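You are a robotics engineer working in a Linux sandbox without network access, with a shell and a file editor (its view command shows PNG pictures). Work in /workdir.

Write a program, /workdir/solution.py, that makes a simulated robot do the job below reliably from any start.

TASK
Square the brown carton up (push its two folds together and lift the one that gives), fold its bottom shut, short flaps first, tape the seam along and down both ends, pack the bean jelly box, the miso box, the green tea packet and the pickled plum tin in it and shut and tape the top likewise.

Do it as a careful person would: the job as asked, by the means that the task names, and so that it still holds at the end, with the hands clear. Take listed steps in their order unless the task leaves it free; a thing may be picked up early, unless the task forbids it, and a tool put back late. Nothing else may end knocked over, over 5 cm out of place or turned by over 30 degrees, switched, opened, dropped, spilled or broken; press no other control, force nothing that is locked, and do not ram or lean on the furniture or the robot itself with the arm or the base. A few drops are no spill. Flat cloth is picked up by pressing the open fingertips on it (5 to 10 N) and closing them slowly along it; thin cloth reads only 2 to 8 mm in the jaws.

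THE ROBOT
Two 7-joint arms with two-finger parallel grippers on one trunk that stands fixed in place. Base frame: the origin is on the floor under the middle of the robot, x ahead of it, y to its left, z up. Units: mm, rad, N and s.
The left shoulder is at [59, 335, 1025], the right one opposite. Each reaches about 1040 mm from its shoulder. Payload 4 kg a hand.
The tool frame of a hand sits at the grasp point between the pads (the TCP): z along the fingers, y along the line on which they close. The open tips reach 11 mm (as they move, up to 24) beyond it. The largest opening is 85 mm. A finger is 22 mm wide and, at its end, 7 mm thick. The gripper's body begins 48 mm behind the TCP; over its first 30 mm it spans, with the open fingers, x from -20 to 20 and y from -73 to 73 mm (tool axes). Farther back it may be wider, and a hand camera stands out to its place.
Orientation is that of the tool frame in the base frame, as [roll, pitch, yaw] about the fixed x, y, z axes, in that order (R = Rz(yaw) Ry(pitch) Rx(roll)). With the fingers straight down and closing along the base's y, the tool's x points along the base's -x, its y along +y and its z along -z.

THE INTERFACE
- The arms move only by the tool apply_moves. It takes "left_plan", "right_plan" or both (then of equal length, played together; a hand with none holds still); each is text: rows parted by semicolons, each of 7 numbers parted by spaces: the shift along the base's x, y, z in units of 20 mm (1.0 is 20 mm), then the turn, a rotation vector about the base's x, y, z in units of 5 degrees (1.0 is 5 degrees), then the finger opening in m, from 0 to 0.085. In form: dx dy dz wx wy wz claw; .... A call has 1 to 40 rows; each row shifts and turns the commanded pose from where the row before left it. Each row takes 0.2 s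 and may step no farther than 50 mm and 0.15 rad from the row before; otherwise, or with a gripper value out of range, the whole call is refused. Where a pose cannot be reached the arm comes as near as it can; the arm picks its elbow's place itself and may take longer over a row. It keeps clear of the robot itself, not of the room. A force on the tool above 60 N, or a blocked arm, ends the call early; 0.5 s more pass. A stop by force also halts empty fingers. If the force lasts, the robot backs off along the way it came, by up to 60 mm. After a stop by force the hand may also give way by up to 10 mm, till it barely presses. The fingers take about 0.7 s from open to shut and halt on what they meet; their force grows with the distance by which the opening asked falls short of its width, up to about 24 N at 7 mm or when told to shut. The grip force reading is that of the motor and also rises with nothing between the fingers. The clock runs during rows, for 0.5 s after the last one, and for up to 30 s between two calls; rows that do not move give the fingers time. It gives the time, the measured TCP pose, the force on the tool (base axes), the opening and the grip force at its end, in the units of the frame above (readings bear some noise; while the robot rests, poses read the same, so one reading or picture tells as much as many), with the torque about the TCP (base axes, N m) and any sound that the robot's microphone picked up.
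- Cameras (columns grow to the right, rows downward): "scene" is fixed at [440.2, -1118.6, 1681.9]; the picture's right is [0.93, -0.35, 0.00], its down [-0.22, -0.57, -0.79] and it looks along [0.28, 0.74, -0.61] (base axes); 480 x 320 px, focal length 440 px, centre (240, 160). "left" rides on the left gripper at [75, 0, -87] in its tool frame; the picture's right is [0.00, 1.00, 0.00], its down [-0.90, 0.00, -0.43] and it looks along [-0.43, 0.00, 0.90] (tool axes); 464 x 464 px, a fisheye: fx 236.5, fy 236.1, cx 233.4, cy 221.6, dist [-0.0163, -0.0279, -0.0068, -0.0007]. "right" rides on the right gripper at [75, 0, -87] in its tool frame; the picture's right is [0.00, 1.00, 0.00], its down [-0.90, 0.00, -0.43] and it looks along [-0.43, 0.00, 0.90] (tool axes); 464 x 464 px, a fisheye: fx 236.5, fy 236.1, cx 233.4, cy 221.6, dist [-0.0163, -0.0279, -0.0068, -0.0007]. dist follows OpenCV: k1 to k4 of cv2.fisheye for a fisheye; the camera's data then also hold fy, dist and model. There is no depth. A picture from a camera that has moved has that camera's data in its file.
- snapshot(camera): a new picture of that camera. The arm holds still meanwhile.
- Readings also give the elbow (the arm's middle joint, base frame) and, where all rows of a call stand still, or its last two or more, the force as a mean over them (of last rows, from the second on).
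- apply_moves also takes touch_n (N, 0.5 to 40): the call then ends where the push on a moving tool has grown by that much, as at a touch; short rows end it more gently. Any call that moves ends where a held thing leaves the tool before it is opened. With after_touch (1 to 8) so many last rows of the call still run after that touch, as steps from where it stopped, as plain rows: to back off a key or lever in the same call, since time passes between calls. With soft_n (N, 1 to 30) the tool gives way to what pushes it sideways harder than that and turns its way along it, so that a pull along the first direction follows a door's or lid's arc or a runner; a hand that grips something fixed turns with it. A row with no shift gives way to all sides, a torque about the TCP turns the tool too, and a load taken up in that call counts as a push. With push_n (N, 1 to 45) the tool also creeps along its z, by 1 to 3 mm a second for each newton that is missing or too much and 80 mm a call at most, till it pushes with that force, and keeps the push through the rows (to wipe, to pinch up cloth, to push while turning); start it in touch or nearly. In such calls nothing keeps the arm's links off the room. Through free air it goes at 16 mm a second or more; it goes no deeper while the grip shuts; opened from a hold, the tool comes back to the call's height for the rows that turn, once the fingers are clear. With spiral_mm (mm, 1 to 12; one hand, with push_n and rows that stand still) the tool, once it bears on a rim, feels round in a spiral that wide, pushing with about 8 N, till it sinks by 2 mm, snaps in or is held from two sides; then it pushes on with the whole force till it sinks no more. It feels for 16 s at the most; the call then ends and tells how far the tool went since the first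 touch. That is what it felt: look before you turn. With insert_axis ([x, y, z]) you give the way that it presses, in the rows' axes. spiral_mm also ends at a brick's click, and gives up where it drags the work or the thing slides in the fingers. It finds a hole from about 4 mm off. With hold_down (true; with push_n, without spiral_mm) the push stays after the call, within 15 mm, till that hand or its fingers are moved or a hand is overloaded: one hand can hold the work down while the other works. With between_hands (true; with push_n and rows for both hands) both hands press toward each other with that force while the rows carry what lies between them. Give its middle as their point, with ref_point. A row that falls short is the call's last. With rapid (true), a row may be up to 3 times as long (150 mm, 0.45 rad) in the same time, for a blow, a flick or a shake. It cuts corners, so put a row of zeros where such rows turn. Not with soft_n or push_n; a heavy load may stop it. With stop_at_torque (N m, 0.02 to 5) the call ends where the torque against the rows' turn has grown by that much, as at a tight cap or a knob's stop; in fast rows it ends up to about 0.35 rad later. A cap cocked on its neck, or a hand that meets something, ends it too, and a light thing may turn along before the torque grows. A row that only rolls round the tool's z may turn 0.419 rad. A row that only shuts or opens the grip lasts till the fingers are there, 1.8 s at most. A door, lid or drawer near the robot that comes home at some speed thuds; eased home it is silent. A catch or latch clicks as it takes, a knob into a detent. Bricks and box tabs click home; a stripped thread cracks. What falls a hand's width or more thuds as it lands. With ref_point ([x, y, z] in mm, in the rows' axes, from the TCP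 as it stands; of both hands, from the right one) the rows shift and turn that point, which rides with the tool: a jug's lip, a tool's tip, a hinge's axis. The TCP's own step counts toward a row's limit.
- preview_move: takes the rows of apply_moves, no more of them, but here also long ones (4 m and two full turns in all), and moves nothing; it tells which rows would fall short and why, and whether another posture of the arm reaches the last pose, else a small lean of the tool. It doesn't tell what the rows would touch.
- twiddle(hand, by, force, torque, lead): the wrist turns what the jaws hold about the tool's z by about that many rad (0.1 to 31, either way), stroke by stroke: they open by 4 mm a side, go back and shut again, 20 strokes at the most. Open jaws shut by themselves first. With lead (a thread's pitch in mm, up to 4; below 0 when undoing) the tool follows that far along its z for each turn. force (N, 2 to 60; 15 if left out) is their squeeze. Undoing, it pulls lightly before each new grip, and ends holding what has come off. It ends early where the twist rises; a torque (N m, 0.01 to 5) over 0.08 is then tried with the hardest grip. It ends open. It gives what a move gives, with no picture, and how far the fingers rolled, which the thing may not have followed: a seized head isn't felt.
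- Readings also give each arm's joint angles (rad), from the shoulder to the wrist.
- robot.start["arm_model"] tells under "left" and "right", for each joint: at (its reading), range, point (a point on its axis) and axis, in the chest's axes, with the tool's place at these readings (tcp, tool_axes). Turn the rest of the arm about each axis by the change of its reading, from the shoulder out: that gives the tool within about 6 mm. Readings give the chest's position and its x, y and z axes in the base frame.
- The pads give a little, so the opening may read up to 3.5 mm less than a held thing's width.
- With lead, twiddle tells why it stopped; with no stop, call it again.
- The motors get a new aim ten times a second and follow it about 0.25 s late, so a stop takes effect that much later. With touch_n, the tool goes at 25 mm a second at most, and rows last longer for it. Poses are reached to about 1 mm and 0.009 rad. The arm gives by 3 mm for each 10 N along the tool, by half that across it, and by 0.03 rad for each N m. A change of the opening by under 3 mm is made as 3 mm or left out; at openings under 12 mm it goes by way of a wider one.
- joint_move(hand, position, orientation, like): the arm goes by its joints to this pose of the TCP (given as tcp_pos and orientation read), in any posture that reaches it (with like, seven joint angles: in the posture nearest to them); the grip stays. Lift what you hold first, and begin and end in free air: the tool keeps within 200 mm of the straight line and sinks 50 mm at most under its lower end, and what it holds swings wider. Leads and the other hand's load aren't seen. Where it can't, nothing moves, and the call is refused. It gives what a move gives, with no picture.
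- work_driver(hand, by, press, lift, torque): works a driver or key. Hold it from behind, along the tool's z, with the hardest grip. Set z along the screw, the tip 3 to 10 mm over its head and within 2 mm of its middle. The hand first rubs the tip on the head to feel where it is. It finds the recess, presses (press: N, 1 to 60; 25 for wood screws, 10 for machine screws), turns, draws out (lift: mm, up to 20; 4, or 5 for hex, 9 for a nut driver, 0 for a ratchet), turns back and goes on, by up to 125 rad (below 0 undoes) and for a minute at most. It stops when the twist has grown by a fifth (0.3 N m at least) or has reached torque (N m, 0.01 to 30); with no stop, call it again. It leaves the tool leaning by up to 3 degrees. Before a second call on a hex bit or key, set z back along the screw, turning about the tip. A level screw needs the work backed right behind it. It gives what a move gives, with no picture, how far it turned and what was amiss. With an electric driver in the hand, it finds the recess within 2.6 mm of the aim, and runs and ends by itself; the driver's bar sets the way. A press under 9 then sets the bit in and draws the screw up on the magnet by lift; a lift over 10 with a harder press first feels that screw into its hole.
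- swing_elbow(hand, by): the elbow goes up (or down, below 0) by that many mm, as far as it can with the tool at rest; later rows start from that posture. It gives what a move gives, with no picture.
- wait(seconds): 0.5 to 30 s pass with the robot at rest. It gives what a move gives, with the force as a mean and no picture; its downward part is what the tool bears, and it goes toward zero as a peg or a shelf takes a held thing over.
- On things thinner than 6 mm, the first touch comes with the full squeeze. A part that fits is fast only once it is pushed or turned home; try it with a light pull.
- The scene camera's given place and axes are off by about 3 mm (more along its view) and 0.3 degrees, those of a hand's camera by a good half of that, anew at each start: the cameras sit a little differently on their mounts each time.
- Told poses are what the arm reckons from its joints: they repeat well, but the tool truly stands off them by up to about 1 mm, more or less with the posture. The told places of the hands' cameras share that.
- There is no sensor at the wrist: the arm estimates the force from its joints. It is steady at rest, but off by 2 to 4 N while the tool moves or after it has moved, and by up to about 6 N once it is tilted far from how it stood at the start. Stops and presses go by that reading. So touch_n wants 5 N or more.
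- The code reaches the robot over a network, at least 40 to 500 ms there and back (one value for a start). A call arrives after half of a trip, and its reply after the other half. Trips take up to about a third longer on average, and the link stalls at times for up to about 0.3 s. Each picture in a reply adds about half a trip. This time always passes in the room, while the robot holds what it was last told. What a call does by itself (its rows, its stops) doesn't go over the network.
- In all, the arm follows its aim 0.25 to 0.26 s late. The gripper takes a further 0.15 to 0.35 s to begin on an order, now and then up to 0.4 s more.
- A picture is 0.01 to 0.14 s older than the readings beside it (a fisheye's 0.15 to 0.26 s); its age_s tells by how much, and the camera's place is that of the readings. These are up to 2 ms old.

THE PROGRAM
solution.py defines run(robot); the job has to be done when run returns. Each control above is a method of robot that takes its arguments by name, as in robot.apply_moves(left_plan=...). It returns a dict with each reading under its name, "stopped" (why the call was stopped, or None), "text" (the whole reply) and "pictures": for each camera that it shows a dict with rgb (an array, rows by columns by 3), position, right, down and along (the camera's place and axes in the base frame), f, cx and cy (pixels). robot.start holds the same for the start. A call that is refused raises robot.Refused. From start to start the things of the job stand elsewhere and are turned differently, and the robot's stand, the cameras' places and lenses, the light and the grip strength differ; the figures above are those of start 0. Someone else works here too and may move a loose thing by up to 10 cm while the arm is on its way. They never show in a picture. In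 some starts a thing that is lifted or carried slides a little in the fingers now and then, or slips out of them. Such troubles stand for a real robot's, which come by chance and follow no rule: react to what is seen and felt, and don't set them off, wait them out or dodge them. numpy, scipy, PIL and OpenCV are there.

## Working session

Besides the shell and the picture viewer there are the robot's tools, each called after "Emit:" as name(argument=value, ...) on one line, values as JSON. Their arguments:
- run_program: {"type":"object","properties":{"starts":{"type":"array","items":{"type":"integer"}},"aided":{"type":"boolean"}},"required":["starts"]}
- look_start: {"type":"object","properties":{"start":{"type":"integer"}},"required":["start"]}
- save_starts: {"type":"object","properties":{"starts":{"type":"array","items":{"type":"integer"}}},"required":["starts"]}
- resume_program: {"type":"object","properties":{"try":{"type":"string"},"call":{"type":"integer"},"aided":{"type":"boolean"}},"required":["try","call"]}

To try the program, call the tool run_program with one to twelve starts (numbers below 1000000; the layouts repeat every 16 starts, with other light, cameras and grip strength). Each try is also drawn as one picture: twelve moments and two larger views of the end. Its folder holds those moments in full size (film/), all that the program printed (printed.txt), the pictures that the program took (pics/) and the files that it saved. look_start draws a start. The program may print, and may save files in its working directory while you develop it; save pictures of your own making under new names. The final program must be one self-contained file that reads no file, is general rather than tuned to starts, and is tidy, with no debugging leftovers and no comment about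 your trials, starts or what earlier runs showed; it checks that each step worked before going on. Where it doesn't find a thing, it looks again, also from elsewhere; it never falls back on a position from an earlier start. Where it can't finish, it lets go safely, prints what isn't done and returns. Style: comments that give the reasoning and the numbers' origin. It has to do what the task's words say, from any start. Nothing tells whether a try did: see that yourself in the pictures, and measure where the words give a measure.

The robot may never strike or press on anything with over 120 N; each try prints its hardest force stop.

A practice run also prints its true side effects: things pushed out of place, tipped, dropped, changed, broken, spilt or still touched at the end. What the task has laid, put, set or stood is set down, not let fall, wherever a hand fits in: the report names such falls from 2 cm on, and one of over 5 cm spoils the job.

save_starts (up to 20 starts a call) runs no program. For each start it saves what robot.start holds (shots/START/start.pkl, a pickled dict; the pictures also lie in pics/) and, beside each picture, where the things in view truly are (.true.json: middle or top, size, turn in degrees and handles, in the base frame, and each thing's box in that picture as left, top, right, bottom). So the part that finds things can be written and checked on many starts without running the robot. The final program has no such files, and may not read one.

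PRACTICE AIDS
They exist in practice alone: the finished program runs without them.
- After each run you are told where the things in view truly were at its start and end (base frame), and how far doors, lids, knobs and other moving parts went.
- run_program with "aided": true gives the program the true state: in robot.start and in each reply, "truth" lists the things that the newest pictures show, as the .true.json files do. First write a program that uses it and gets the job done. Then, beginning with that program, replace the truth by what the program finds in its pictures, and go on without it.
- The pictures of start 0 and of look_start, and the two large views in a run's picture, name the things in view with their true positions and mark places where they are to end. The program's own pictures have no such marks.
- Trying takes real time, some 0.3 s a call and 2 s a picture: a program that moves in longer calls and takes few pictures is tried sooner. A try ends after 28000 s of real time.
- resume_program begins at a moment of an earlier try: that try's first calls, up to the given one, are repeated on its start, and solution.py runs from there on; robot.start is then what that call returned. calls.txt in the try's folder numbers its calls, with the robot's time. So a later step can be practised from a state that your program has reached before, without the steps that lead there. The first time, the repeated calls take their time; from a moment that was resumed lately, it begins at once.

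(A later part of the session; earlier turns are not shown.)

```bash
cd /workdir && for d in runs/058_*; do echo "### $d"; awk '/^== 7 |^== 17 /,/^== 8 |^== 18 /' $d/log.txt | cut -c1-190 | head -60; done | head -130
```

```text
### runs/058_start112
== 7 tape the bottom  call 133  t=350
 plan tape the seam =0.62 0.46>0.48>0.55>0.58>0.62>0.61 8s ['r az-161 ln63', 'l az95 ln52']
      why: 0.63 l let go53 link3 s1 ; 0.67 r ease leave48[ 0.3  0.1 -0.9  2.  -1.8 -0.7 -1. ]
   REFUSED joint_move it found no way there; nothing moved right [-1.3, 0.73, -0.84, 1.61, -1.67, 0.1, -0.08] [-1.44, 0.71, -0.88, 1.64, -2.3, -0.15, -0.27]
   grip call 142 place [-55.5 -18.    1.1] slant 50 stayed True centre err [ 3.  1. -3.]
      ## lebofl=90 babofl=90.3 frbofl=90.3 lewa=87.5 ribofl=90 frtofl=2.6 off [2 1 0] [0 0 0]
    stick told [226.2 -49.8  -5.8] meas [238.7 -50.9  -3.7] e [5.4 0.7] F [ 7.4 -4.6] eL 1.3 g22 heard: rip
    on told [142.5   2.5  36.4] meas [146.    6.5  37.3] e [0.7 2.4] F [3.8 3.7] eL 1.3 g22 heard: rip, rip, rip, ripheard: rip, rip
    along told [ 1.5  3.9 54.4] meas [ 2.2  6.  55.1] e [-1.1  0.2] F [0.3 1.4] eL 0.6 g22 heard: rip, rip, rip, rip
      ## babofl=90.3 lebofl=90 frbofl=90.3 lewa=87.5 ribofl=90 off [2 1 0] [0 0 0]
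    edge told [-2.3  7.1 54.4] meas [-2.9  3.4 53.8] e [ 0.9 -2.2] F [ 1.9 -5.6] eL 0.6 g22 
    edge told [-8.9  4.9 54.4] meas [-8.7  3.2 54.3] e [ 0.3 -1.7] F [ 1.7 -3.8] eL 0.6 g22 
    edge told [-7.5 -0.3 54.4] meas [-6.9 -1.8 54.3] e [ 0.7 -1.4] F [ 0.2 -3.1] eL 0.6 g22 
    edge told [ -0.5 -15.1  54.4] meas [ -5.7 -18.4  53.3] e [-2.6 -0.9] F [-4.  -3.8] eL 1.1 g22 heard: rip
    down told [ -2.  -19.1  54.4] meas [ -5.5 -22.   53.5] e [-1.4 -1. ] F [-2.4 -3.4] eL 1.1 g22 
    down told [ -0.5 -23.1  54.4] meas [ -5.5 -25.9  53.4] e [-2.6 -0.6] F [-2.4 -1.9] eL 0.9 g22 heard: rip
    down told [  1.  -27.1  54.4] meas [ -4.8 -30.6  53.2] e [-2.9 -0.7] F [-3.9 -2.8] eL 1.1 g22 
    down told [  2.5 -31.1  54.4] meas [ -4. -35.  53.] e [-3.1 -0.8] F [-4.3 -3.4] eL 1.6 g22 
    down told [  4.  -35.1  54.4] meas [ -3.  -39.3  52.9] e [-3.4 -0.8] F [-5.1 -3.4] eL 1.8 g22 
    down told [  5.5 -39.1  54.4] meas [ -2.6 -43.5  52.8] e [-4.2 -0.7] F [-5.3 -2.7] eL 1.8 g22 heard: rip
    down told [  7.  -43.1  54.4] meas [ -1.7 -48.   52.6] e [-4.3 -0.8] F [-6.5 -2.9] eL 2.1 g23 
    down told [  8.5 -47.1  54.4] meas [ -0.6 -52.1  52.5] e [-4.5 -0.7] F [-5.1 -2.2] eL 2.4 g23 
    down told [ 10.  -51.1  54.4] meas [  0.1 -55.9  52.5] e [-5.3 -0.5] F [-4.5 -1.2] eL 2.5 g23 
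      ## babofl=90.3 lebofl=90 frbofl=90.3 lewa=87.5 ribofl=90 frtofl=2 off [5 1 0] [0 0 0]
    cut told [ 10.  -51.9  51.5] meas [  1.2 -57.2  49.9] e [-4.8 -1.7] F [-4.5 -5.1] eL 2.7 g23 
    cut told [  9.8 -52.4  48.6] meas [  1.6 -57.5  47.1] e [-4.  -1.8] F [-4.9 -5.8] eL 2.7 g23 
    cut told [  9.2 -52.4  45.7] meas [  1.6 -57.6  44.2] e [-3.2 -2. ] F [-3.4 -5.9] eL 2.7 g23 heard: snap
  168   427 leave     R e[ 1 -1 -2] F[ 1 -1 -5] g22 L e[ 1 -3 13] F[-2  3 19] g0 
  169   429 let go    R e[ 1 -2 -2] F[ 1  0 -5] g22 L e[ 0 -1  0] F[-2  2  0] g0 
      ## babofl=90.3 lebofl=90 frbofl=90.2 lewa=87.5 ribofl=90 off [3 2 0] [0 0 1]
== 8 put the tape gun back  call 170  t=429
== 17 tape the top  call 384  t=951
 plan tape the seam =1.00 1.00 2s ['r az-161 ln62', 'l az81 ln36']
   grip call 390 place [-55.  -18.   -0.7] slant 50 stayed True centre err [ 2.  1. -2.]
      ## ritofl=90 batofl=90.3 frtofl=90.3 ribofl=89.7 letofl=90 lebofl=89.7 lewa=90.5 off [ 1  1 -1] [ 0  0 -1]
    stick told [226.1 -50.   -8.2] meas [238.  -51.   -6.2] e [5.1 1.1] F [ 6.5 -3.4] eL 1.5 g22 heard: rip
    on told [142.5   2.3  33.8] meas [144.7   5.8  34.7] e [-0.7  2.2] F [1.3 3.9] eL 1.5 g22 heard: rip, rip, rip, ripheard: rip, rip
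      joints of right off plan by 0.26 [1.25, 0.54, -0.14, 2.22, -1.3, -1.14, -1.63] [1.45, 0.52, 0.12, 2.22, -1.31, -1.02, -1.64]
    along told [ 1.7  3.9 56.8] meas [-2.1  0.8 56.3] e [-2.5 -1.6] F [-0.1 -3.1] eL -0.1 g22 heard: rip, rip, rip, rip
      ## batofl=90.3 ritofl=90 frtofl=90.3 letofl=90 ribofl=89.7 lebofl=89.7 lewa=90.5 off [ 2  2 -1] [ 0  0 -1]
    edge told [-2.1  7.  56.8] meas [-3.5  6.3 56.7] e [-1.2 -0.5] F [ 1.2 -5.2] eL 0.0 g22 
    edge told [-8.7  4.9 56.8] meas [-9.3  4.4 56.9] e [-0.9 -0.7] F [ 1.9 -4. ] eL 0.1 g22 
    edge told [-7.2 -0.3 56.8] meas [-8.3 -1.1 56.9] e [-1.3 -1. ] F [ 1.2 -3.4] eL 0.1 g22 
    edge told [ -0.3 -15.1  56.8] meas [ -6.7 -17.4  56. ] e [-4.6 -0.2] F [-2.9 -2. ] eL 0.2 g22 heard: rip
    down told [ -0.3 -19.1  56.8] meas [ -6.7 -21.2  56. ] e [-4.5 -0. ] F [-2.3 -2.7] eL 0.2 g22 
    down told [ -0.3 -23.1  56.8] meas [ -6.6 -25.6  56. ] e [-4.3 -0.3] F [-1.2 -2.8] eL 0.2 g22 
    down told [ -0.3 -27.1  56.8] meas [ -6.7 -30.5  55.9] e [-4.3 -1. ] F [-0.9 -3.6] eL 0.3 g22 
    down told [ -0.3 -31.1  56.8] meas [ -6.6 -34.2  55.9] e [-4.2 -0.7] F [-1.2 -3.9] eL 0.3 g22 
    down told [ -0.3 -35.1  56.8] meas [ -6.6 -38.2  56. ] e [-4.3 -0.9] F [-1.1 -3.8] eL 0.4 g22 
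    down told [ -0.3 -39.1  56.8] meas [ -6.3 -41.8  55.9] e [-3.9 -0.4] F [-1.3 -2.7] eL 0.4 g22 
    down told [ -0.3 -43.1  56.8] meas [ -6.3 -45.9  55.9] e [-3.9 -0.5] F [-1.7 -2. ] eL 0.4 g22 heard: rip
    down told [ -0.3 -47.1  56.8] meas [ -6.2 -50.6  55.9] e [-3.7 -1. ] F [-1.5 -1.3] eL 0.4 g22 
    down told [ -0.3 -51.1  56.8] meas [ -6.2 -54.1  56. ] e [-3.9 -0.8] F [-1.1 -1.8] eL 0.4 g22 
      ## batofl=90.3 ritofl=90 frtofl=90.3 letofl=90 ribofl=89.7 lebofl=89.7 lewa=90.5 off [ 2  1 -1] [ 0  0 -1]
    cut told [  0.5 -52.3  53.4] meas [ -6.3 -55.4  52.5] e [-4.4 -0.9] F [-3.2 -5. ] eL 0.5 g22 
    cut told [  0.9 -52.9  50.1] meas [ -5.6 -56.   49.2] e [-4.1 -1.1] F [-3.9 -4.8] eL 0.6 g22 heard: snap, rip
  415  1014 leave     R e[-1  0 -1] F[-1  0 -6] g22 L e[ 0 -1 12] F[-5  4 17] g0 heard: snap
      joints of right off plan by 0.30 [1.03, 0.2, -0.18, 2.15, -1.48, -0.67, -1.47] [1.28, 0.19, 0.12, 2.16, -1.5, -0.59, -1.45]
  416  1017 let go    R e[-1  0 -1] F[-1  0 -5] g22 L e[ 0  0 -1] F[-1  2  1] g0 
      joints of right off plan by 0.30 [1.03, 0.2, -0.18, 2.15, -1.48, -0.67, -1.46] [1.28, 0.19, 0.12, 2.16, -1.5, -0.59, -1.45]
### runs/058_start122
== 7 tape the bottom  call 133  t=376
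 plan tape the seam =1.00 1.00 2s ['r az-144 ln60', 'l az104 ln52']
   REFUSED joint_move it found no way there; nothing moved right [0.28, 1.09, -0.37, 0.79, -0.89, 0.14, 0.7] [0.2, 1.1, -0.76, 0.75, -1.66, -0.35, 0.53]
   grip call 138 place [-51.4 -18.    0.4] slant 51 stayed True centre err [-1.  1. -3.]
      ## lebofl=90 frbofl=90.3 babofl=90.3 lewa=87.9 ribofl=90 off [-1  0  0] [ 0  0 -1]
    stick told [226.4 -48.3   0.4] meas [238.7 -48.6   2.4] e [5.7 0.7] F [ 6.9 -6.1] eL 0.5 g22 heard: rip
    on told [141.5   3.7  24. ] meas [143.8   9.9  24.6] e [0.2 5.7] F [-0.3 -0.4] eL 0.5 g22 heard: rip, rip, rip, rip, ripheard: rip
    along told [ 0.3  4.8 54.6] meas [ 2.7  9.2 55.7] e [-0.2  1.7] F [2.9 0.6] eL -0.7 g22 heard: rip, rip, rip, rip, rip
      ## babofl=90.3 lebofl=90 frbofl=90.3 lewa=87.9 ribofl=90 batofl=1.2 off [-1  1  0] [ 0  0 -1]
    edge told [-3.5  8.  54.6] meas [-8.2  2.7 53.8] e [-2.6 -3.3] F [-1.8 -6.7] eL -0.6 g22 
    edge told [-10.1   5.8  54.6] meas [-9.7  4.7 54.5] e [ 0.7 -0.7] F [ 1.6 -6.1] eL -0.6 g22 
    edge told [-8.7  0.6 54.6] meas [-9.9  1.6 54.4] e [-0.9  1.4] F [-2.6 -3.5] eL -0.6 g22 
    edge told [ -1.7 -14.2  54.6] meas [ -9.6 -17.6  53.5] e [-5.1 -0.7] F [-3.8 -4.2] eL -0.2 g22 heard: rip
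    down told [ -3.2 -18.2  54.6] meas [ -9.5 -21.3  53.6] e [-3.7 -0.6] F [-3.  -6.4] eL -0.2 g22 
    down told [ -1.7 -22.2  54.6] meas [ -9.4 -25.7  53.4] e [-4.8 -0.7] F [-3.9 -5.5] eL -0.2 g22 
    down told [ -0.2 -26.2  54.6] meas [ -9.5 -30.4  53.2] e [-5.9 -0.9] F [-6. -5.] eL -0.2 g22 
    down told [  1.3 -30.2  54.6] meas [ -8.7 -34.1  53.2] e [-6.5 -0.5] F [-5.7 -6.7] eL -0.1 g22 
    down told [  2.8 -34.2  54.6] meas [ -7.8 -38.6  53. ] e [-6.5 -0.5] F [-6.6 -4.4] eL 0.1 g22 heard: rip
    down told [  4.3 -38.2  54.6] meas [ -7.4 -43.4  52.7] e [-7.  -0.7] F [-7.6 -3.5] eL 0.2 g23 
    down told [  5.8 -42.2  54.6] meas [ -6.9 -46.7  52.7] e [-8.  0.] F [-7.7 -4.1] eL 0.4 g23 
    down told [  7.3 -46.2  54.6] meas [ -5.8 -51.2  52.6] e [-8.1 -0.2] F [-8.8 -4.3] eL 1.1 g23 
    down told [  8.8 -50.2  54.6] meas [ -4.9 -55.4  52.5] e [-8.4 -0.2] F [-7.5 -5.3] eL 1.2 g23 
      ## babofl=90.3 lebofl=90 frbofl=90.3 lewa=87.9 ribofl=90 batofl=1.3 frtofl=1.7 off [1 1 0] [0 0 0]
    cut told [  8.9 -51.   51.7] meas [ -4.  -57.4  49.6] e [-7.4 -1.6] F [-8.2 -6.6] eL 1.2 g23 
    cut told [  8.7 -51.4  48.8] meas [ -3.6 -57.   46.7] e [-6.7 -1.2] F [-7.5 -6.2] eL 1.2 g23 
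    cut told [  8.2 -51.4  45.8] meas [ -3.3 -56.9  43.9] e [-6.  -1.6] F [-6.2 -8.4] eL 1.3 g23 heard: snap
  164   434 leave     R e[ 2  0 -1] F[ 1 -1 -8] g22 L e[ 1 -1 12] F[ 2  1 22] g0 
  165   437 let go    R e[ 1  0 -1] F[ 2 -1 -7] g22 L e[-1  0  0] F[1 0 1] g0 
      ## lebofl=90 babofl=90.3 lewa=87.9 frbofl=90.3 ribofl=90 batofl=1.2 off [1 2 0] [0 0 0]
== 8 put the tape gun back  call 166  t=437
== 17 tape the top  call 343  t=873
 plan tape the seam =0.83 0.78>0.83>0.83 5s ['r az-137 ln55', 'l az109 ln39']
   REFUSED joint_move it found no way there; nothing moved right [0.3, 1.08, -0.49, 0.6, -1.14, 0.5, 0.75] [0.22, 1.14, -0.84, 0.7, -1.74, -0.12, 0.57]
   grip call 348 place [-51.9 -18.    2.9] slant 51 stayed True centre err [ 0.  3. -4.]
      ## ritofl=90 batofl=90.3 frtofl=90.3 letofl=90 ribofl=89.7 lebofl=89.7 lewa=87.8 off [-2  0 -1] [0 0 0]
    stick told [226.4 -48.5   4. ] meas [237.3 -48.8   5.8] e [5.  0.1] F [ 5.8 -7.6] eL 0.6 g22 heard: rip
    on told [141.5   3.5  10.3] meas [142.    8.   10.5] e [0.  4.4] F [0.2 2.4] eL 0.5 g22 heard: rip, rip, rip, rip
    along told [ 0.4  4.7 54. ] meas [ 2.3  7.9 55.1] e [-0.7  0.6] F [ 2.5 -1.2] eL 0.1 g22 heard: rip, rip, rip, rip, rip, ripheard
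      ## batofl=90.3 ritofl=90 frtofl=90.3 ribofl=89.7 letofl=90 lebofl=89.7 lewa=87.8 off [-2  0 -1] [0 0 0]
    edge told [-3.4  7.9 54. ] meas [-8.2  2.6 53.4] e [-3.3 -4. ] F [-1.3 -6.5] eL 0.1 g22 
    edge told [-10.    5.7  54. ] meas [-10.4   3.7  53.7] e [ 0.3 -1.4] F [-1.4 -6.1] eL 0.2 g22 
    edge told [-8.6  0.5 54. ] meas [-9.3  0.7 54.2] e [-1.2 -0.3] F [-1.2 -4.9] eL 0.2 g22 
    edge told [ -1.6 -14.3  54. ] meas [-10.9 -19.1  52.6] e [-5.8 -1.5] F [-5.4 -7.5] eL 0.3 g22 heard: rip
    down told [ -1.6 -18.3  54. ] meas [-10.8 -22.9  52.7] e [-5.9 -1.5] F [-4.8 -7.2] eL 0.3 g22 
    down told [ -1.6 -22.3  54. ] meas [-10.7 -27.7  52.7] e [-5.7 -2.3] F [-5.2 -6.7] eL 0.3 g22 
    down told [ -1.6 -26.3  54. ] meas [-10.5 -30.7  52.7] e [-5.7 -1.3] F [-4.1 -5.5] eL 0.3 g22 
    down told [ -1.6 -30.3  54. ] meas [-10.6 -35.2  52.7] e [-5.7 -1.8] F [-6.  -6.5] eL 0.4 g22 
    down told [ -1.6 -34.3  54. ] meas [-10.5 -39.   52.7] e [-5.6 -1.6] F [-5.3 -4.5] eL 0.4 g22 
    down told [ -1.6 -38.3  54. ] meas [-10.5 -43.4  52.7] e [-5.6 -2. ] F [-3.  -6.6] eL 0.4 g22 heard: rip
    down told [ -1.6 -42.3  54. ] meas [-10.9 -47.4  52.8] e [-6.1 -2.1] F [-1.8 -4.8] eL 0.6 g22 
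    down told [ -1.6 -46.3  54. ] meas [-10.4 -51.2  52.7] e [-5.5 -1.8] F [-3.2 -5.5] eL 0.6 g22 
    down told [ -1.6 -50.3  54. ] meas [-10.6 -54.5  52.7] e [-5.6 -1.1] F [-5.9 -5.8] eL 0.6 g22 heard: snap, rip
      ## batofl=90.3 ritofl=90 frtofl=90.3 ribofl=89.7 letofl=90 lebofl=89.7 lewa=87.8 off [-2  0 -1] [0 0 0]
    cut told [ -1.  -51.   51.2] meas [-10.2 -56.5  49.6] e [-5.1 -2. ] F [-6.5 -8.8] eL 0.7 g22 
    cut told [ -0.8 -51.4  48.4] meas [ -9.8 -56.9  47.1] e [-5.5 -2.7] F [-5.7 -7.3] eL 0.7 g22 
    cut told [ -0.8 -51.5  45.6] meas [ -9.9 -57.1  44.3] e [-5.5 -3.1] F [-5.7 -9.7] eL 0.7 g22 
    cut told [ -1.1 -51.1  42.8] meas [-11.  -56.5  41.4] e [-5.8 -2.8] F [-4.5 -8.5] eL 0.8 g22 heard: snap
  375   935 leave     R e[-1  1 -1] F[ 0 -1 -6] g22 L e[ 1  0 12] F[-3  0 23] g0 
  376   938 let go    R e[ 0 -1 -2] F[ 0  0 -8] g22 L e[ 0  0 -1] F[ 1 -2  0] g0 
      ## batofl=90.3 ritofl=90 frtofl=90.2 letofl=90 ribofl=89.7 lewa=87.8 lebofl=89.7 off [-1  0 -1] [0 0 0]
### runs/058_start125
== 7 tape the bottom  call 145  t=435
 plan tape the seam =1.00 1.00 1s ['r az-144 ln62', 'l az117 ln69']
   REFUSED joint_move it found no way there; nothing moved right [0.2, 1.12, -0.62, 0.66, -0.72, 0.34, 0.42] [0.17, 1.1, -0.85, 0.69, -1.66, -0.23, 0.47]
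  147   446           R e[  3   1 -50] F[ 1  0 -3] g22 stopped in row 12 (right hand): the arm was blocked
FAILED 7 tape the bottom call 147 Trouble('a move was stopped: stopped in row 12 (right hand): the arm was blocked; the commanded pose is now the measured one') 
PRINT As I went to tape the bottom: a move was stopped: stopped in row 12 (right hand): the arm was blocked; the commanded pose is now the measured one.
== 7 tape the bottom  call 148  t=450 AGAIN
```

```bash
cd /workdir && grep -n -B6 -A8 "PLAN FAIL" runs/058_start125/log.txt | cut -c1-260 | head -50; grep -l "SLIPPED\|held thing left" runs/*/log.txt | tail -12; ls runs/055_start110 | grep -v "^shot\|^state"; grep -h "bend+fold\|catch+span\| fold  " runs/058_*/log.txt | cut -c1-130 | head -40
```

```text
40-   see_flaps carton call 76 moved 2mm 1deg err [ 1 -1  0] 0deg skew 90.2/91.1 0.53/102/37.7
41- plan fold a short flap =1.00 1.00 0s ['l az-106 ln7']
42-   81   262 fold      L e[ 0 -1  1] F[-2  3  4] g0 
43-   see_flaps carton call 85 moved 2mm 0deg err [ 0 -1  0] 0deg skew 90.2/91.4 0.60/178/58.5
44- plan hold the short flaps down =0.96 0.91>0.96 1s ['l az-120 ln10']
45-   92   291 catch+spa L e[ 0 -1  2] F[-1  1  7] g85 
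46: PLAN FAIL fold a long flap ['-0.79>-0.79>-0.13>-0.08']
47-      why: -0.08 apart fold7 [   0    0 -205]-[ 87 -12 -91] ; 0.68 l bend3 [ -7 -46   7] s22
48-FAILED 5 shut the bottom call 92 NoWay('no way to fold a long flap') 
49-PRINT As I went to shut the bottom: no way to fold a long flap.
50-== 5 shut the bottom  call 93  t=306 AGAIN
51- plan hold the short flaps down =0.49 0.44>0.49>0.49>0.49>0.49>0.49 0.48>0.48>0.48>0.48>0.48>0.48 5s ['l az-120 ln11']
52-      why: 0.49 l catch3 [-7 46  7] s16 ; 0.79 l reach near2
53-   !!see_carton carton call 96 moved 3mm 0deg err [1 0 0] 0deg skew 92.2/92.1 flaps [[0, 0, 0, 0], [0, 94, 0, 94]]/[[0, 0, 1, 0], [0, 64, 0, 69]] 0.52/94/37.5
54-   98   318 catch+spa L e[0 0 1] F[0 2 6] g86 
55: PLAN FAIL fold a long flap ['-0.51>-0.41>-0.04>0.08>0.12']
56-      why: 0.12 apart fold7 [   0    0 -250]-[  58  -34 -152] ; 0.70 l bend3 [ -7 -46   7] s22
57-FAILED 5 shut the bottom call 98 NoWay('no way to fold a long flap') 
58-PRINT As I went to shut the bottom: no way to fold a long flap.
59-== 5 shut the bottom  call 99  t=332 AGAIN
60- plan hold the short flaps down =0.48 0.47>0.47>0.47>0.47>0.47>0.46 0.49>0.49>0.48>0.48>0.48>0.48 3s ['l az60 ln11']
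61-      why: 0.48 l catch4 [   0    0 -102] s19
62-   !!see_carton carton call 104 moved 6mm 0deg err [2 1 0] 0deg skew 92.8/92.5 flaps [[0, 0, 0, 0], [0, 94, 0, 94]]/[[1, 0, 1, 0], [0, 64, 0, 69]] 0.54/97/43.3
63-  106   344 catch+spa L e[0 0 1] F[-3  3  3] g86 
runs/053_start100/log.txt
runs/053_start101/log.txt
runs/053_start103/log.txt
runs/053_start104/log.txt
runs/053_start105/log.txt
runs/053_start110/log.txt
runs/053_start115/log.txt
runs/055_start101/log.txt
runs/055_start102/log.txt
runs/055_start110/log.txt
runs/058_start112/log.txt
runs/058_start131/log.txt
calls.txt
film
film.png
log.txt
pics
printed.txt
solution.py
   82   217 fold      R e[-1  1  0] F[-2  0  5] g0 
   93   250 fold      R e[0 0 1] F[ 0 -1  5] g0 
  110   299 bend+fold L e[ 0 -1 11] F[-5  2 13] g0 
  118   316 bend+fold R e[ 2  1 12] F[-2  0 17] g0 
  303   756 fold      R e[ 4  3 15] F[ 2  3 22] g0 
  311   773 fold      R e[ 0 -1  1] F[1 2 5] g0 
  331   838 bend+fold L e[22 11 79] F[-1  1  5] g10 stopped in row 23 (left hand): the force on the tool passed its limit at 65 N 
  362   904 bend+fold L e[-1 -3 17] F[-8  5 23] g0 
  370   922 bend+fold R e[ 2  1 10] F[ 0  0 15] g0 
   63   206 fold      L e[0 1 1] F[2 2 4] g0 
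   73   235 fold      L e[0 0 0] F[3 1 3] g0 
  102   312 bend+fold R e[ 1  2 12] F[-1  2 10] g0 
  111   336 bend+fold L e[ 3 -1  7] F[ 7 -2 10] g0 
  293   753 fold      L e[ 0  0 15] F[-8 -1 29] g0 
  302   772 fold      L e[0 1 1] F[-1  0  3] g0 
  318   821 bend+fold R e[ 5  7 26] F[ 1  2 22] g0 
  329   846 bend+fold L e[3 1 6] F[ 5 -1  8] g0 
   72   235 fold      L e[0 0 1] F[-2  1  5] g0 
   81   262 fold      L e[ 0 -1  1] F[-2  3  4] g0 
  115   370 bend+fold R e[ 1  3 12] F[ 0  2 13] g0 
  123   390 bend+fold L e[ 3 -1  7] F[ 6 -2 16] g0 
  307   812 fold      L e[ 0  0 14] F[-6  2 26] g0 
  319   840 fold      L e[0 0 0] F[-1  2  6] g0 
  337   900 bend+fold R e[ 3  5 21] F[ 2  2 20] g0 
  346   922 bend+fold L e[ 4 -1  7] F[ 4 -2 12] g0 
   82   228 fold      R e[0 0 1] F[-1 -4  3] g0 
   94   261 fold      R e[0 0 1] F[ 0 -1  4] g0 
  111   310 bend+fold L e[-1 -2 10] F[ 1 -1  9] g0 
  120   330 bend+fold R e[ 0 -2 12] F[-6 -1 26] g0 
  299   740 fold      R e[0 0 1] F[0 0 4] g0 
  322   790 fold      R e[0 0 0] F[-1  1  3] g0 
  340   852 bend+fold L e[-1 -2  9] F[ 1 -1  8] g0 
  348   875 bend+fold R e[1 2 9] F[-3  4 22] g0 
```

```bash
cd /workdir && for s in 122 125 131; do echo "### $s"; awk '/^== 10 /,/^== 16 /' runs/058_start$s/log.txt | cut -c1-200 | grep -v "plan pack\|^== 1[234]" ; done; grep -h -B3 -A12 "SLIPPED" runs/053_*/log.txt | cut -c1-220 | head -60
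```

```text
### 122
== 10 put it in place  call 209  t=528
== 11 pack the bean jelly box  call 209  t=528
  216   547 hover     L e[ 0  0 -1] F[ 1 -1  1] g56 
  220   554 lift      L e[ 0 -1  0] F[ 0  0 -2] g38 
  221   562 carry     L e[ 0 -1 -1] F[-1  0  0] g38 
  222   566 in        L e[-1 -2 -1] F[-1 -1 -1] g38 
  223   568 down      L e[-1 -1  3] F[-3 -1  6] g38 
  224   570           L e[-1 -1  3] F[ 0 -1  1] g47 
  234   597 hover     L e[0 0 0] F[1 0 0] g70 
      unconvincing pickled plum tin call 235 0.68/18/1.9 err [-2  0  0] -0deg tilt 0
  238   606 lift      L e[0 1 0] F[ 0 -1 -2] g52 
  240   615 carry     L e[2 0 0] F[-1  0 -1] g52 
  241   619 in        L e[1 0 4] F[-2 -1  6] g52 
  242   620 down      L e[ 1  1 26] F[ 0  0 -1] g52 stopped in row 2 (left hand): the force on the tool changed by as much as was asked
  253   646 hover     L e[0 0 0] F[ 1 -1  1] g66 
  257   653 lift      L e[0 1 0] F[ 1 -1  0] g47 
  258   660 carry     L e[-1 -1 -1] F[ 0  0 -1] g47 
  259   664 in        L e[ 0 -1  3] F[-1  0  6] g47 
  260   665 down      L e[ 0 -1 25] F[ 0 -1  1] g47 stopped in row 3 (left hand): the force on the tool changed by as much as was asked
   see_thing pickled plum tin call 270 moved 1mm 10deg err [0 2 0] 0deg tilt 0 0.78/42/19.4
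   see_thing pickled plum tin call 272 moved 0mm 19deg err [0 1 0] -0deg tilt 0 0.82/45/18.9
   see_thing pickled plum tin call 274 moved 0mm 18deg err [0 2 0] 0deg tilt 0 0.81/33/10.0
  277   711 hover     L e[0 0 0] F[ 0 -1  0] g70 
  281   718 lift      L e[0 1 0] F[ 0 -2 -2] g52 
  282   726 carry     L e[-1  2  0] F[0 0 0] g52 
  283   730 in        L e[ 0  1 -1] F[ 1 -1 -1] g52 
  284   732 down      L e[1 1 3] F[ 0 -1  1] g52 stopped in row 6 (left hand): the force on the tool changed by as much as was asked
== 15 shut the top  call 286  t=736
 plan fold a short flap =1.00 1.00 1s ['l az176 ln9']
  293   753 fold      L e[ 0  0 15] F[-8 -1 29] g0 
   see_flaps carton call 296 moved 1mm 0deg err [-2 -1  1] 0deg skew 87.4/87.9 0.59/139/46.6
 plan fold a short flap =1.00 1.00 0s ['l az-147 ln9']
  302   772 fold      L e[0 1 1] F[-1  0  3] g0 
   see_flaps carton call 306 moved 1mm 0deg err [ 0 -1  1] 1deg skew 87.4/87.9 0.62/179/49.6
 plan hold the short flaps down =0.95 0.95>0.95 1s ['l az106 ln16']
  312   799 catch+spa L e[ 1 -1  4] F[ 2 -3  7] g86 
 plan fold a long flap =0.67 0.67>0.67>0.67>0.67>0.67>0.67 9s ['r az-121 ln35', 'l az63 ln11']
      why: 0.67 l bend3 [ 7 46  7] s16
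  318   821 bend+fold R e[ 5  7 26] F[ 1  2 22] g0 
  319   824 withdraw  L e[0 1 1] F[ 1 -1  0] g85 
 plan fold a long flap =1.00 1.00 1s ['l az119 ln34']
   see_carton carton call 324 moved 8mm 3deg err [0 1 1] 0deg skew 88.0/87.8 0.73/112/22.3
 plan fold a long flap =1.00 1.00 1s ['l az106 ln47']
  329   846 bend+fold L e[3 1 6] F[ 5 -1  8] g0 
  330   850 spread+ho L e[ 1  1 12] F[ 1  1 22] g63 
== 16 take the tape gun  call 333  t=853
### 125
== 10 put it in place  call 227  t=605
== 11 pack the bean jelly box  call 227  t=605
  235   625 hover     L e[0 0 0] F[-3  1  3] g56 
   see_thing bean jelly box call 236 moved 3mm 0deg err [ 5 -1  0] -0deg tilt 0 0.77/22/2.7
  239   633 lift      L e[0 0 0] F[-2  2 -1] g38 
  240   640 carry     L e[ 0  1 -1] F[-1  1  2] g38 
  241   644 in        L e[ 0  1 -1] F[-3  1  3] g38 
  242   646 down      L e[0 1 3] F[-3  3  4] g38 
      unconvincing pickled plum tin call 252 0.68/27/2.4 err [1 2 0] -0deg tilt 0
  253   673 hover     L e[0 0 0] F[-2  1  2] g70 
      unconvincing pickled plum tin call 254 0.64/15/1.3 err [1 2 0] 0deg tilt 0
  257   680 lift      L e[1 0 0] F[-2  2 -3] g52 
  259   689 carry     L e[ 1  1 -2] F[-2  4 -2] g52 
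  260   694 in        L e[2 1 3] F[-4  3 10] g52 
  261   695 down      L e[ 1  1 13] F[-2  2  3] g52 stopped in row 6 (left hand): the force on the tool changed by as much as was asked
  273   726 hover     L e[0 0 0] F[-3  3  4] g66 
  277   734 lift      L e[ 0 -1  0] F[-3  3  0] g47 
  278   740 carry     L e[-1 -1 -1] F[-3  2  1] g47 
  279   744 in        L e[-1  0  2] F[-5  3  6] g47 
  280   745 down      L e[-1  0 25] F[-4  3  3] g47 stopped in row 2 (left hand): the force on the tool changed by as much as was asked
  291   771 hover     L e[ 0 -1  0] F[-3  3  3] g70 
  295   778 lift      L e[0 1 0] F[-3  3  0] g51 
  296   786 carry     L e[ 0 -1 -1] F[-4  2  1] g51 
  297   789 in        L e[0 0 0] F[-1  2  2] g51 
  298   791 down      L e[ 1 -1  3] F[-2  1  5] g51 stopped in row 6 (left hand): the force on the tool changed by as much as was asked
== 15 shut the top  call 300  t=796
 plan fold a short flap =1.00 1.00 1s ['l az125 ln16']
   see_carton carton call 305 moved 1mm 1deg err [-1 -1  1] 1deg skew 85.0/87.5 0.56/121/31.6
  307   812 fold      L e[ 0  0 14] F[-6  2 26] g0 
   see_flaps carton call 310 moved 3mm 2deg err [1 1 1] 0deg skew 86.8/87.5 0.56/121/31.6
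 plan fold a short flap =1.00 0.48>1.00 0s ['l az-179 ln5']
  319   840 fold      L e[0 0 0] F[-1  2  6] g0 
   see_flaps carton call 323 moved 3mm 1deg err [-1  1  1] 0deg skew 86.8/87.5 0.63/155/43.0
 plan hold the short flaps down =0.96 0.96 1s ['l az103 ln16']
  331   874 catch+spa L e[ 1 -1  3] F[1 0 8] g85 
 plan fold a long flap =0.68 0.24>0.68>0.68>0.63>0.64>0.68 12s ['r az-106 ln41', 'l az62 ln12']
      why: 0.68 l bend3 [ 7 46  7] s16 ; 0.93 apart fold8 [   0    0 -205]-[ 87 -12 -91]
  337   900 bend+fold R e[ 3  5 21] F[ 2  2 20] g0 
  338   903 withdraw  L e[-2  0  0] F[-2  2  2] g85 
 plan fold a long flap =1.00 1.00 1s ['l az81 ln39']
  346   922 bend+fold L e[ 4 -1  7] F[ 4 -2 12] g0 
  347   926 spread+ho L e[ 2  0 12] F[-3  2 26] g64 
== 16 take the tape gun  call 350  t=929
### 131
== 10 put it in place  call 213  t=516
== 11 pack the bean jelly box  call 213  t=516
  224   544 hover     R e[-1  0 -1] F[-3  0  1] g55 
  228   552 lift      R e[ 0  0 -1] F[-1 -1 -2] g38 
  230   562 carry     R e[ 2  0 -1] F[-1  0 -1] g38 
  231   567 in        R e[2 0 0] F[-2  1 -1] g38 
  232   569 down      R e[2 0 3] F[-3  1  0] g38 stopped in row 6 (right hand): the force on the tool changed by as much as was asked
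  244   606 hover     R e[0 0 0] F[-2 -2  1] g71 
  248   614 lift      R e[0 0 0] F[-1  1 -2] g52 
  250   624 carry     R e[ 2  1 -1] F[-1  0 -1] g52 
  251   628 in        R e[1 0 0] F[-2  0  0] g52 
  252   630 down      R e[2 0 3] F[-2 -2  2] g52 stopped in row 6 (right hand): the force on the tool changed by as much as was asked
  264   658 hover     R e[0 0 0] F[-2 -1  0] g66 
  268   667 lift      R e[0 0 0] F[-2  1 -2] g47 
  269   672 carry     R e[-1  0  0] F[-1  0 -1] g47 
  270   676 in        R e[-1  1 -1] F[-1 -1  0] g47 
  271   678 down      R e[-1  0  2] F[-2 -1  2] g47 stopped in row 6 (right hand): the force on the tool changed by as much as was asked
  282   700 hover     R e[0 1 0] F[-2 -1  1] g71 
  286   706 lift      R e[0 0 0] F[-1  0 -1] g51 
  287   712 carry     R e[-1  1  0] F[ 2  0 -1] g51 
  288   716 in        R e[-1  0  0] F[ 0 -2  0] g51 
  289   718 down      R e[0 0 3] F[-2 -2  2] g51 stopped in row 6 (right hand): the force on the tool changed by as much as was asked
== 15 shut the top  call 291  t=722
 plan fold a short flap =1.00 1.00 1s ['r az-162 ln21']
  299   740 fold      R e[0 0 1] F[0 0 4] g0 
   see_flaps carton call 303 moved 13mm 1deg err [0 3 1] 0deg skew 88.5/89.5 0.57/179/73.7
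 plan move the carton =1.00 1.00 1s ['r az-21 ln4']
  311   768 drag+set  R e[0 0 0] F[0 0 0] g4 
 plan fold a short flap =1.00 1.00 1s ['r az-47 ln22']
  322   790 fold      R e[0 0 0] F[-1  1  3] g0 
   see_flaps carton call 326 moved 1mm 0deg err [0 3 1] 0deg skew 88.8/89.5 0.57/179/63.1
 plan hold the short flaps down =0.97 0.97 1s ['r az-110 ln12']
  334   825 catch+spa R e[ 0 -1  1] F[-3  0  3] g86 
 plan fold a long flap =0.49 0.35>0.34>0.34>0.41>0.49>0.49 13s ['l az110 ln49', 'r az-109 ln12']
      why: 0.49 apart fold7 link7-link0 ; 0.59 l reach fold7 ; 0.59 l hold37 link7 s10
  340   852 bend+fold L e[-1 -2  9] F[ 1 -1  8] g0 
  341   854 withdraw  R e[-1  0  0] F[-2  0  1] g85 
  342   861 turn      L e[-3 -2  6] F[-1 -1  5] g0 
 plan fold a long flap =1.00 1.00 1s ['r az-166 ln29']
  348   875 bend+fold R e[1 2 9] F[-3  4 22] g0 
  349   878 spread+ho L e[ 1  0 11] F[ 0  7 11] g64 
== 16 take the tape gun  call 352  t=881
```

```bash
cd /workdir && grep -l "SLIPPED" runs/*/log.txt; grep -h -B4 -A14 "SLIPPED" runs/055_start110/log.txt | cut -c1-220; grep -n "held thing left" runs/0[45]*/log.txt | grep -v "raise\|beyond\|back\|leave\|turn\|set\|let go" | cut -c1-230 | head -20; cat runs/055_start110/printed.txt
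```

```text
runs/055_start110/log.txt
== 12 pack the miso box  call 227  t=614
 plan pack the miso box =0.72 0.71>0.71>0.71>0.72>0.72>0.72 5s ['l az-169 ln14']
  237   638 hover     L e[ 0  0 -1] F[-1  0  0] g70 
      unconvincing pickled plum tin call 238 0.66/19/2.0 err [-3 -4  0] -0deg tilt 0
   SLIPPED at call 241 apply_moves stopped in row 4 (left hand): the held thing left the tool; the commanded pose is now the measured one {'left': (array([659.6, 185.8, 826.9]), 41.7), 'right': (array([ 487.6, -239.7, 10
  241   645 lift      L e[0 0 0] F[-1  0  1] g42 
FAILED 12 pack the miso box call 241 Slipped('it slipped out of the fingers') 
PRINT As I went to pack the miso box: it slipped out of the fingers.
== 12 pack the miso box  call 241  t=645 AGAIN
      unconvincing pickled plum tin call 244 0.47/3/0.3 err [ 7 -4  0] -0deg tilt 0
 plan pack the miso box =0.58 0.58>0.59>0.59>0.57>0.58>0.58 5s ['l az136 ln14']
      why: 0.58 l reach in25 ; 0.61 l leave31 [-42  15 -93] s22
  248   662 hover     L e[-1  0  0] F[-1  0  0] g70 
      unconvincing pickled plum tin call 249 0.63/15/1.5 err [-3 -3  0] -0deg tilt 0
  252   670 lift      L e[0 0 0] F[ 0 -1 -2] g52 
  253   677 carry     L e[0 0 0] F[0 0 0] g52 
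  254   681 in        L e[ 0  1 -1] F[-1  0 -1] g52 
  255   683 down      L e[0 1 3] F[-2  1  4] g52 
  256   685           L e[0 1 3] F[-2  1  0] g62 
runs/048_start9/log.txt:65:  142   340 up        R e[0 0 1] F[ 1 -2  0] g0 stopped in row 15 (right hand): the held thing left the tool
runs/048_start9/log.txt:66:FAILED 7 take the tape gun Trouble('a move was stopped: stopped in row 15 (right hand): the held thing left the tool; the commanded pose is now the measured one') 
runs/055_start102/log.txt:71:  158   453 stick+on  R e[-1  0  3] F[ 0 -4  2] g22 L e[ 2 -2 12] F[-1  2 24] g64 heard: rip, rip, rip | stopped in row 24 (left hand): the held thing left the toolheard: rip, rip, rip, rip
runs/055_start110/log.txt:119:   SLIPPED at call 241 apply_moves stopped in row 4 (left hand): the held thing left the tool; the commanded pose is now the measured one {'left': (array([659.6, 185.8, 826.9]), 41.7), 'right': (array
```

```bash
cd /workdir && ls runs/048_start9 runs/048_start9/film | head -80 | tr '\n' ' '; sed -n 58,80p runs/048_start9/log.txt | cut -c1-200; tail -30 runs/048_start9/printed.txt | cut -c1-400
```

```text
runs/048_start9: calls.txt film film.png layout.json log.txt pics printed.txt shot003.pkl shot005.pkl shot006.pkl shot014.pkl shot015.pkl shot028.pkl shot029.pkl shot033.pkl shot034.pkl shot040.pkl shot041.pkl shot048.pkl shot049.pkl shot055.pkl shot056.pkl shot067.pkl shot068.pkl shot071.pkl shot072.pkl shot078.pkl shot079.pkl shot088.pkl shot089.pkl shot095.pkl shot096.pkl shot098.pkl shot099.pkl shot109.pkl shot110.pkl shot112.pkl shot113.pkl shot116.pkl shot119.pkl shot120.pkl shot127.pkl shot128.pkl shot132.pkl shot138.pkl solution.py state00.pkl state01.pkl state02.pkl state03.pkl state04.pkl state05.pkl state06.pkl state07.pkl  runs/048_start9/film: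 00_0s.png 01_20s.png 02_46s.png 03_66s.png 04_95s.png 05_120s.png 06_150s.png 07_176s.png 08_211s.png 09_251s.png 10_311s.png 11_340s.png    carton off by [-2.5  1.3  0. ] 0.1 deg babofl=90.3 lebofl=90 lewa=91.2 ribofl=90 frtofl=2.2
  130   311 fold+pres R e[ 1  1 12] F[ 1  1 13] g0 
  131   314 spread+ho L e[ 1  1 12] F[-2  1 19] g64 
      ## lebofl=90 ribofl=90 frbofl=90.3 babofl=90.3 lewa=91.2 frtofl=2.9 off [ 0 -1  0] [0 0 0]
== 7 take the tape gun  call 133  t=318
 plan take the tape gun =1.00 1.00 1s ['r az158 ln30']
  140   334 on        R e[0 0 1] F[ 3  1 -2] g50 
  142   340 up        R e[0 0 1] F[ 1 -2  0] g0 stopped in row 15 (right hand): the held thing left the tool
FAILED 7 take the tape gun Trouble('a move was stopped: stopped in row 15 (right hand): the held thing left the tool; the commanded pose is now the measured one') 
```

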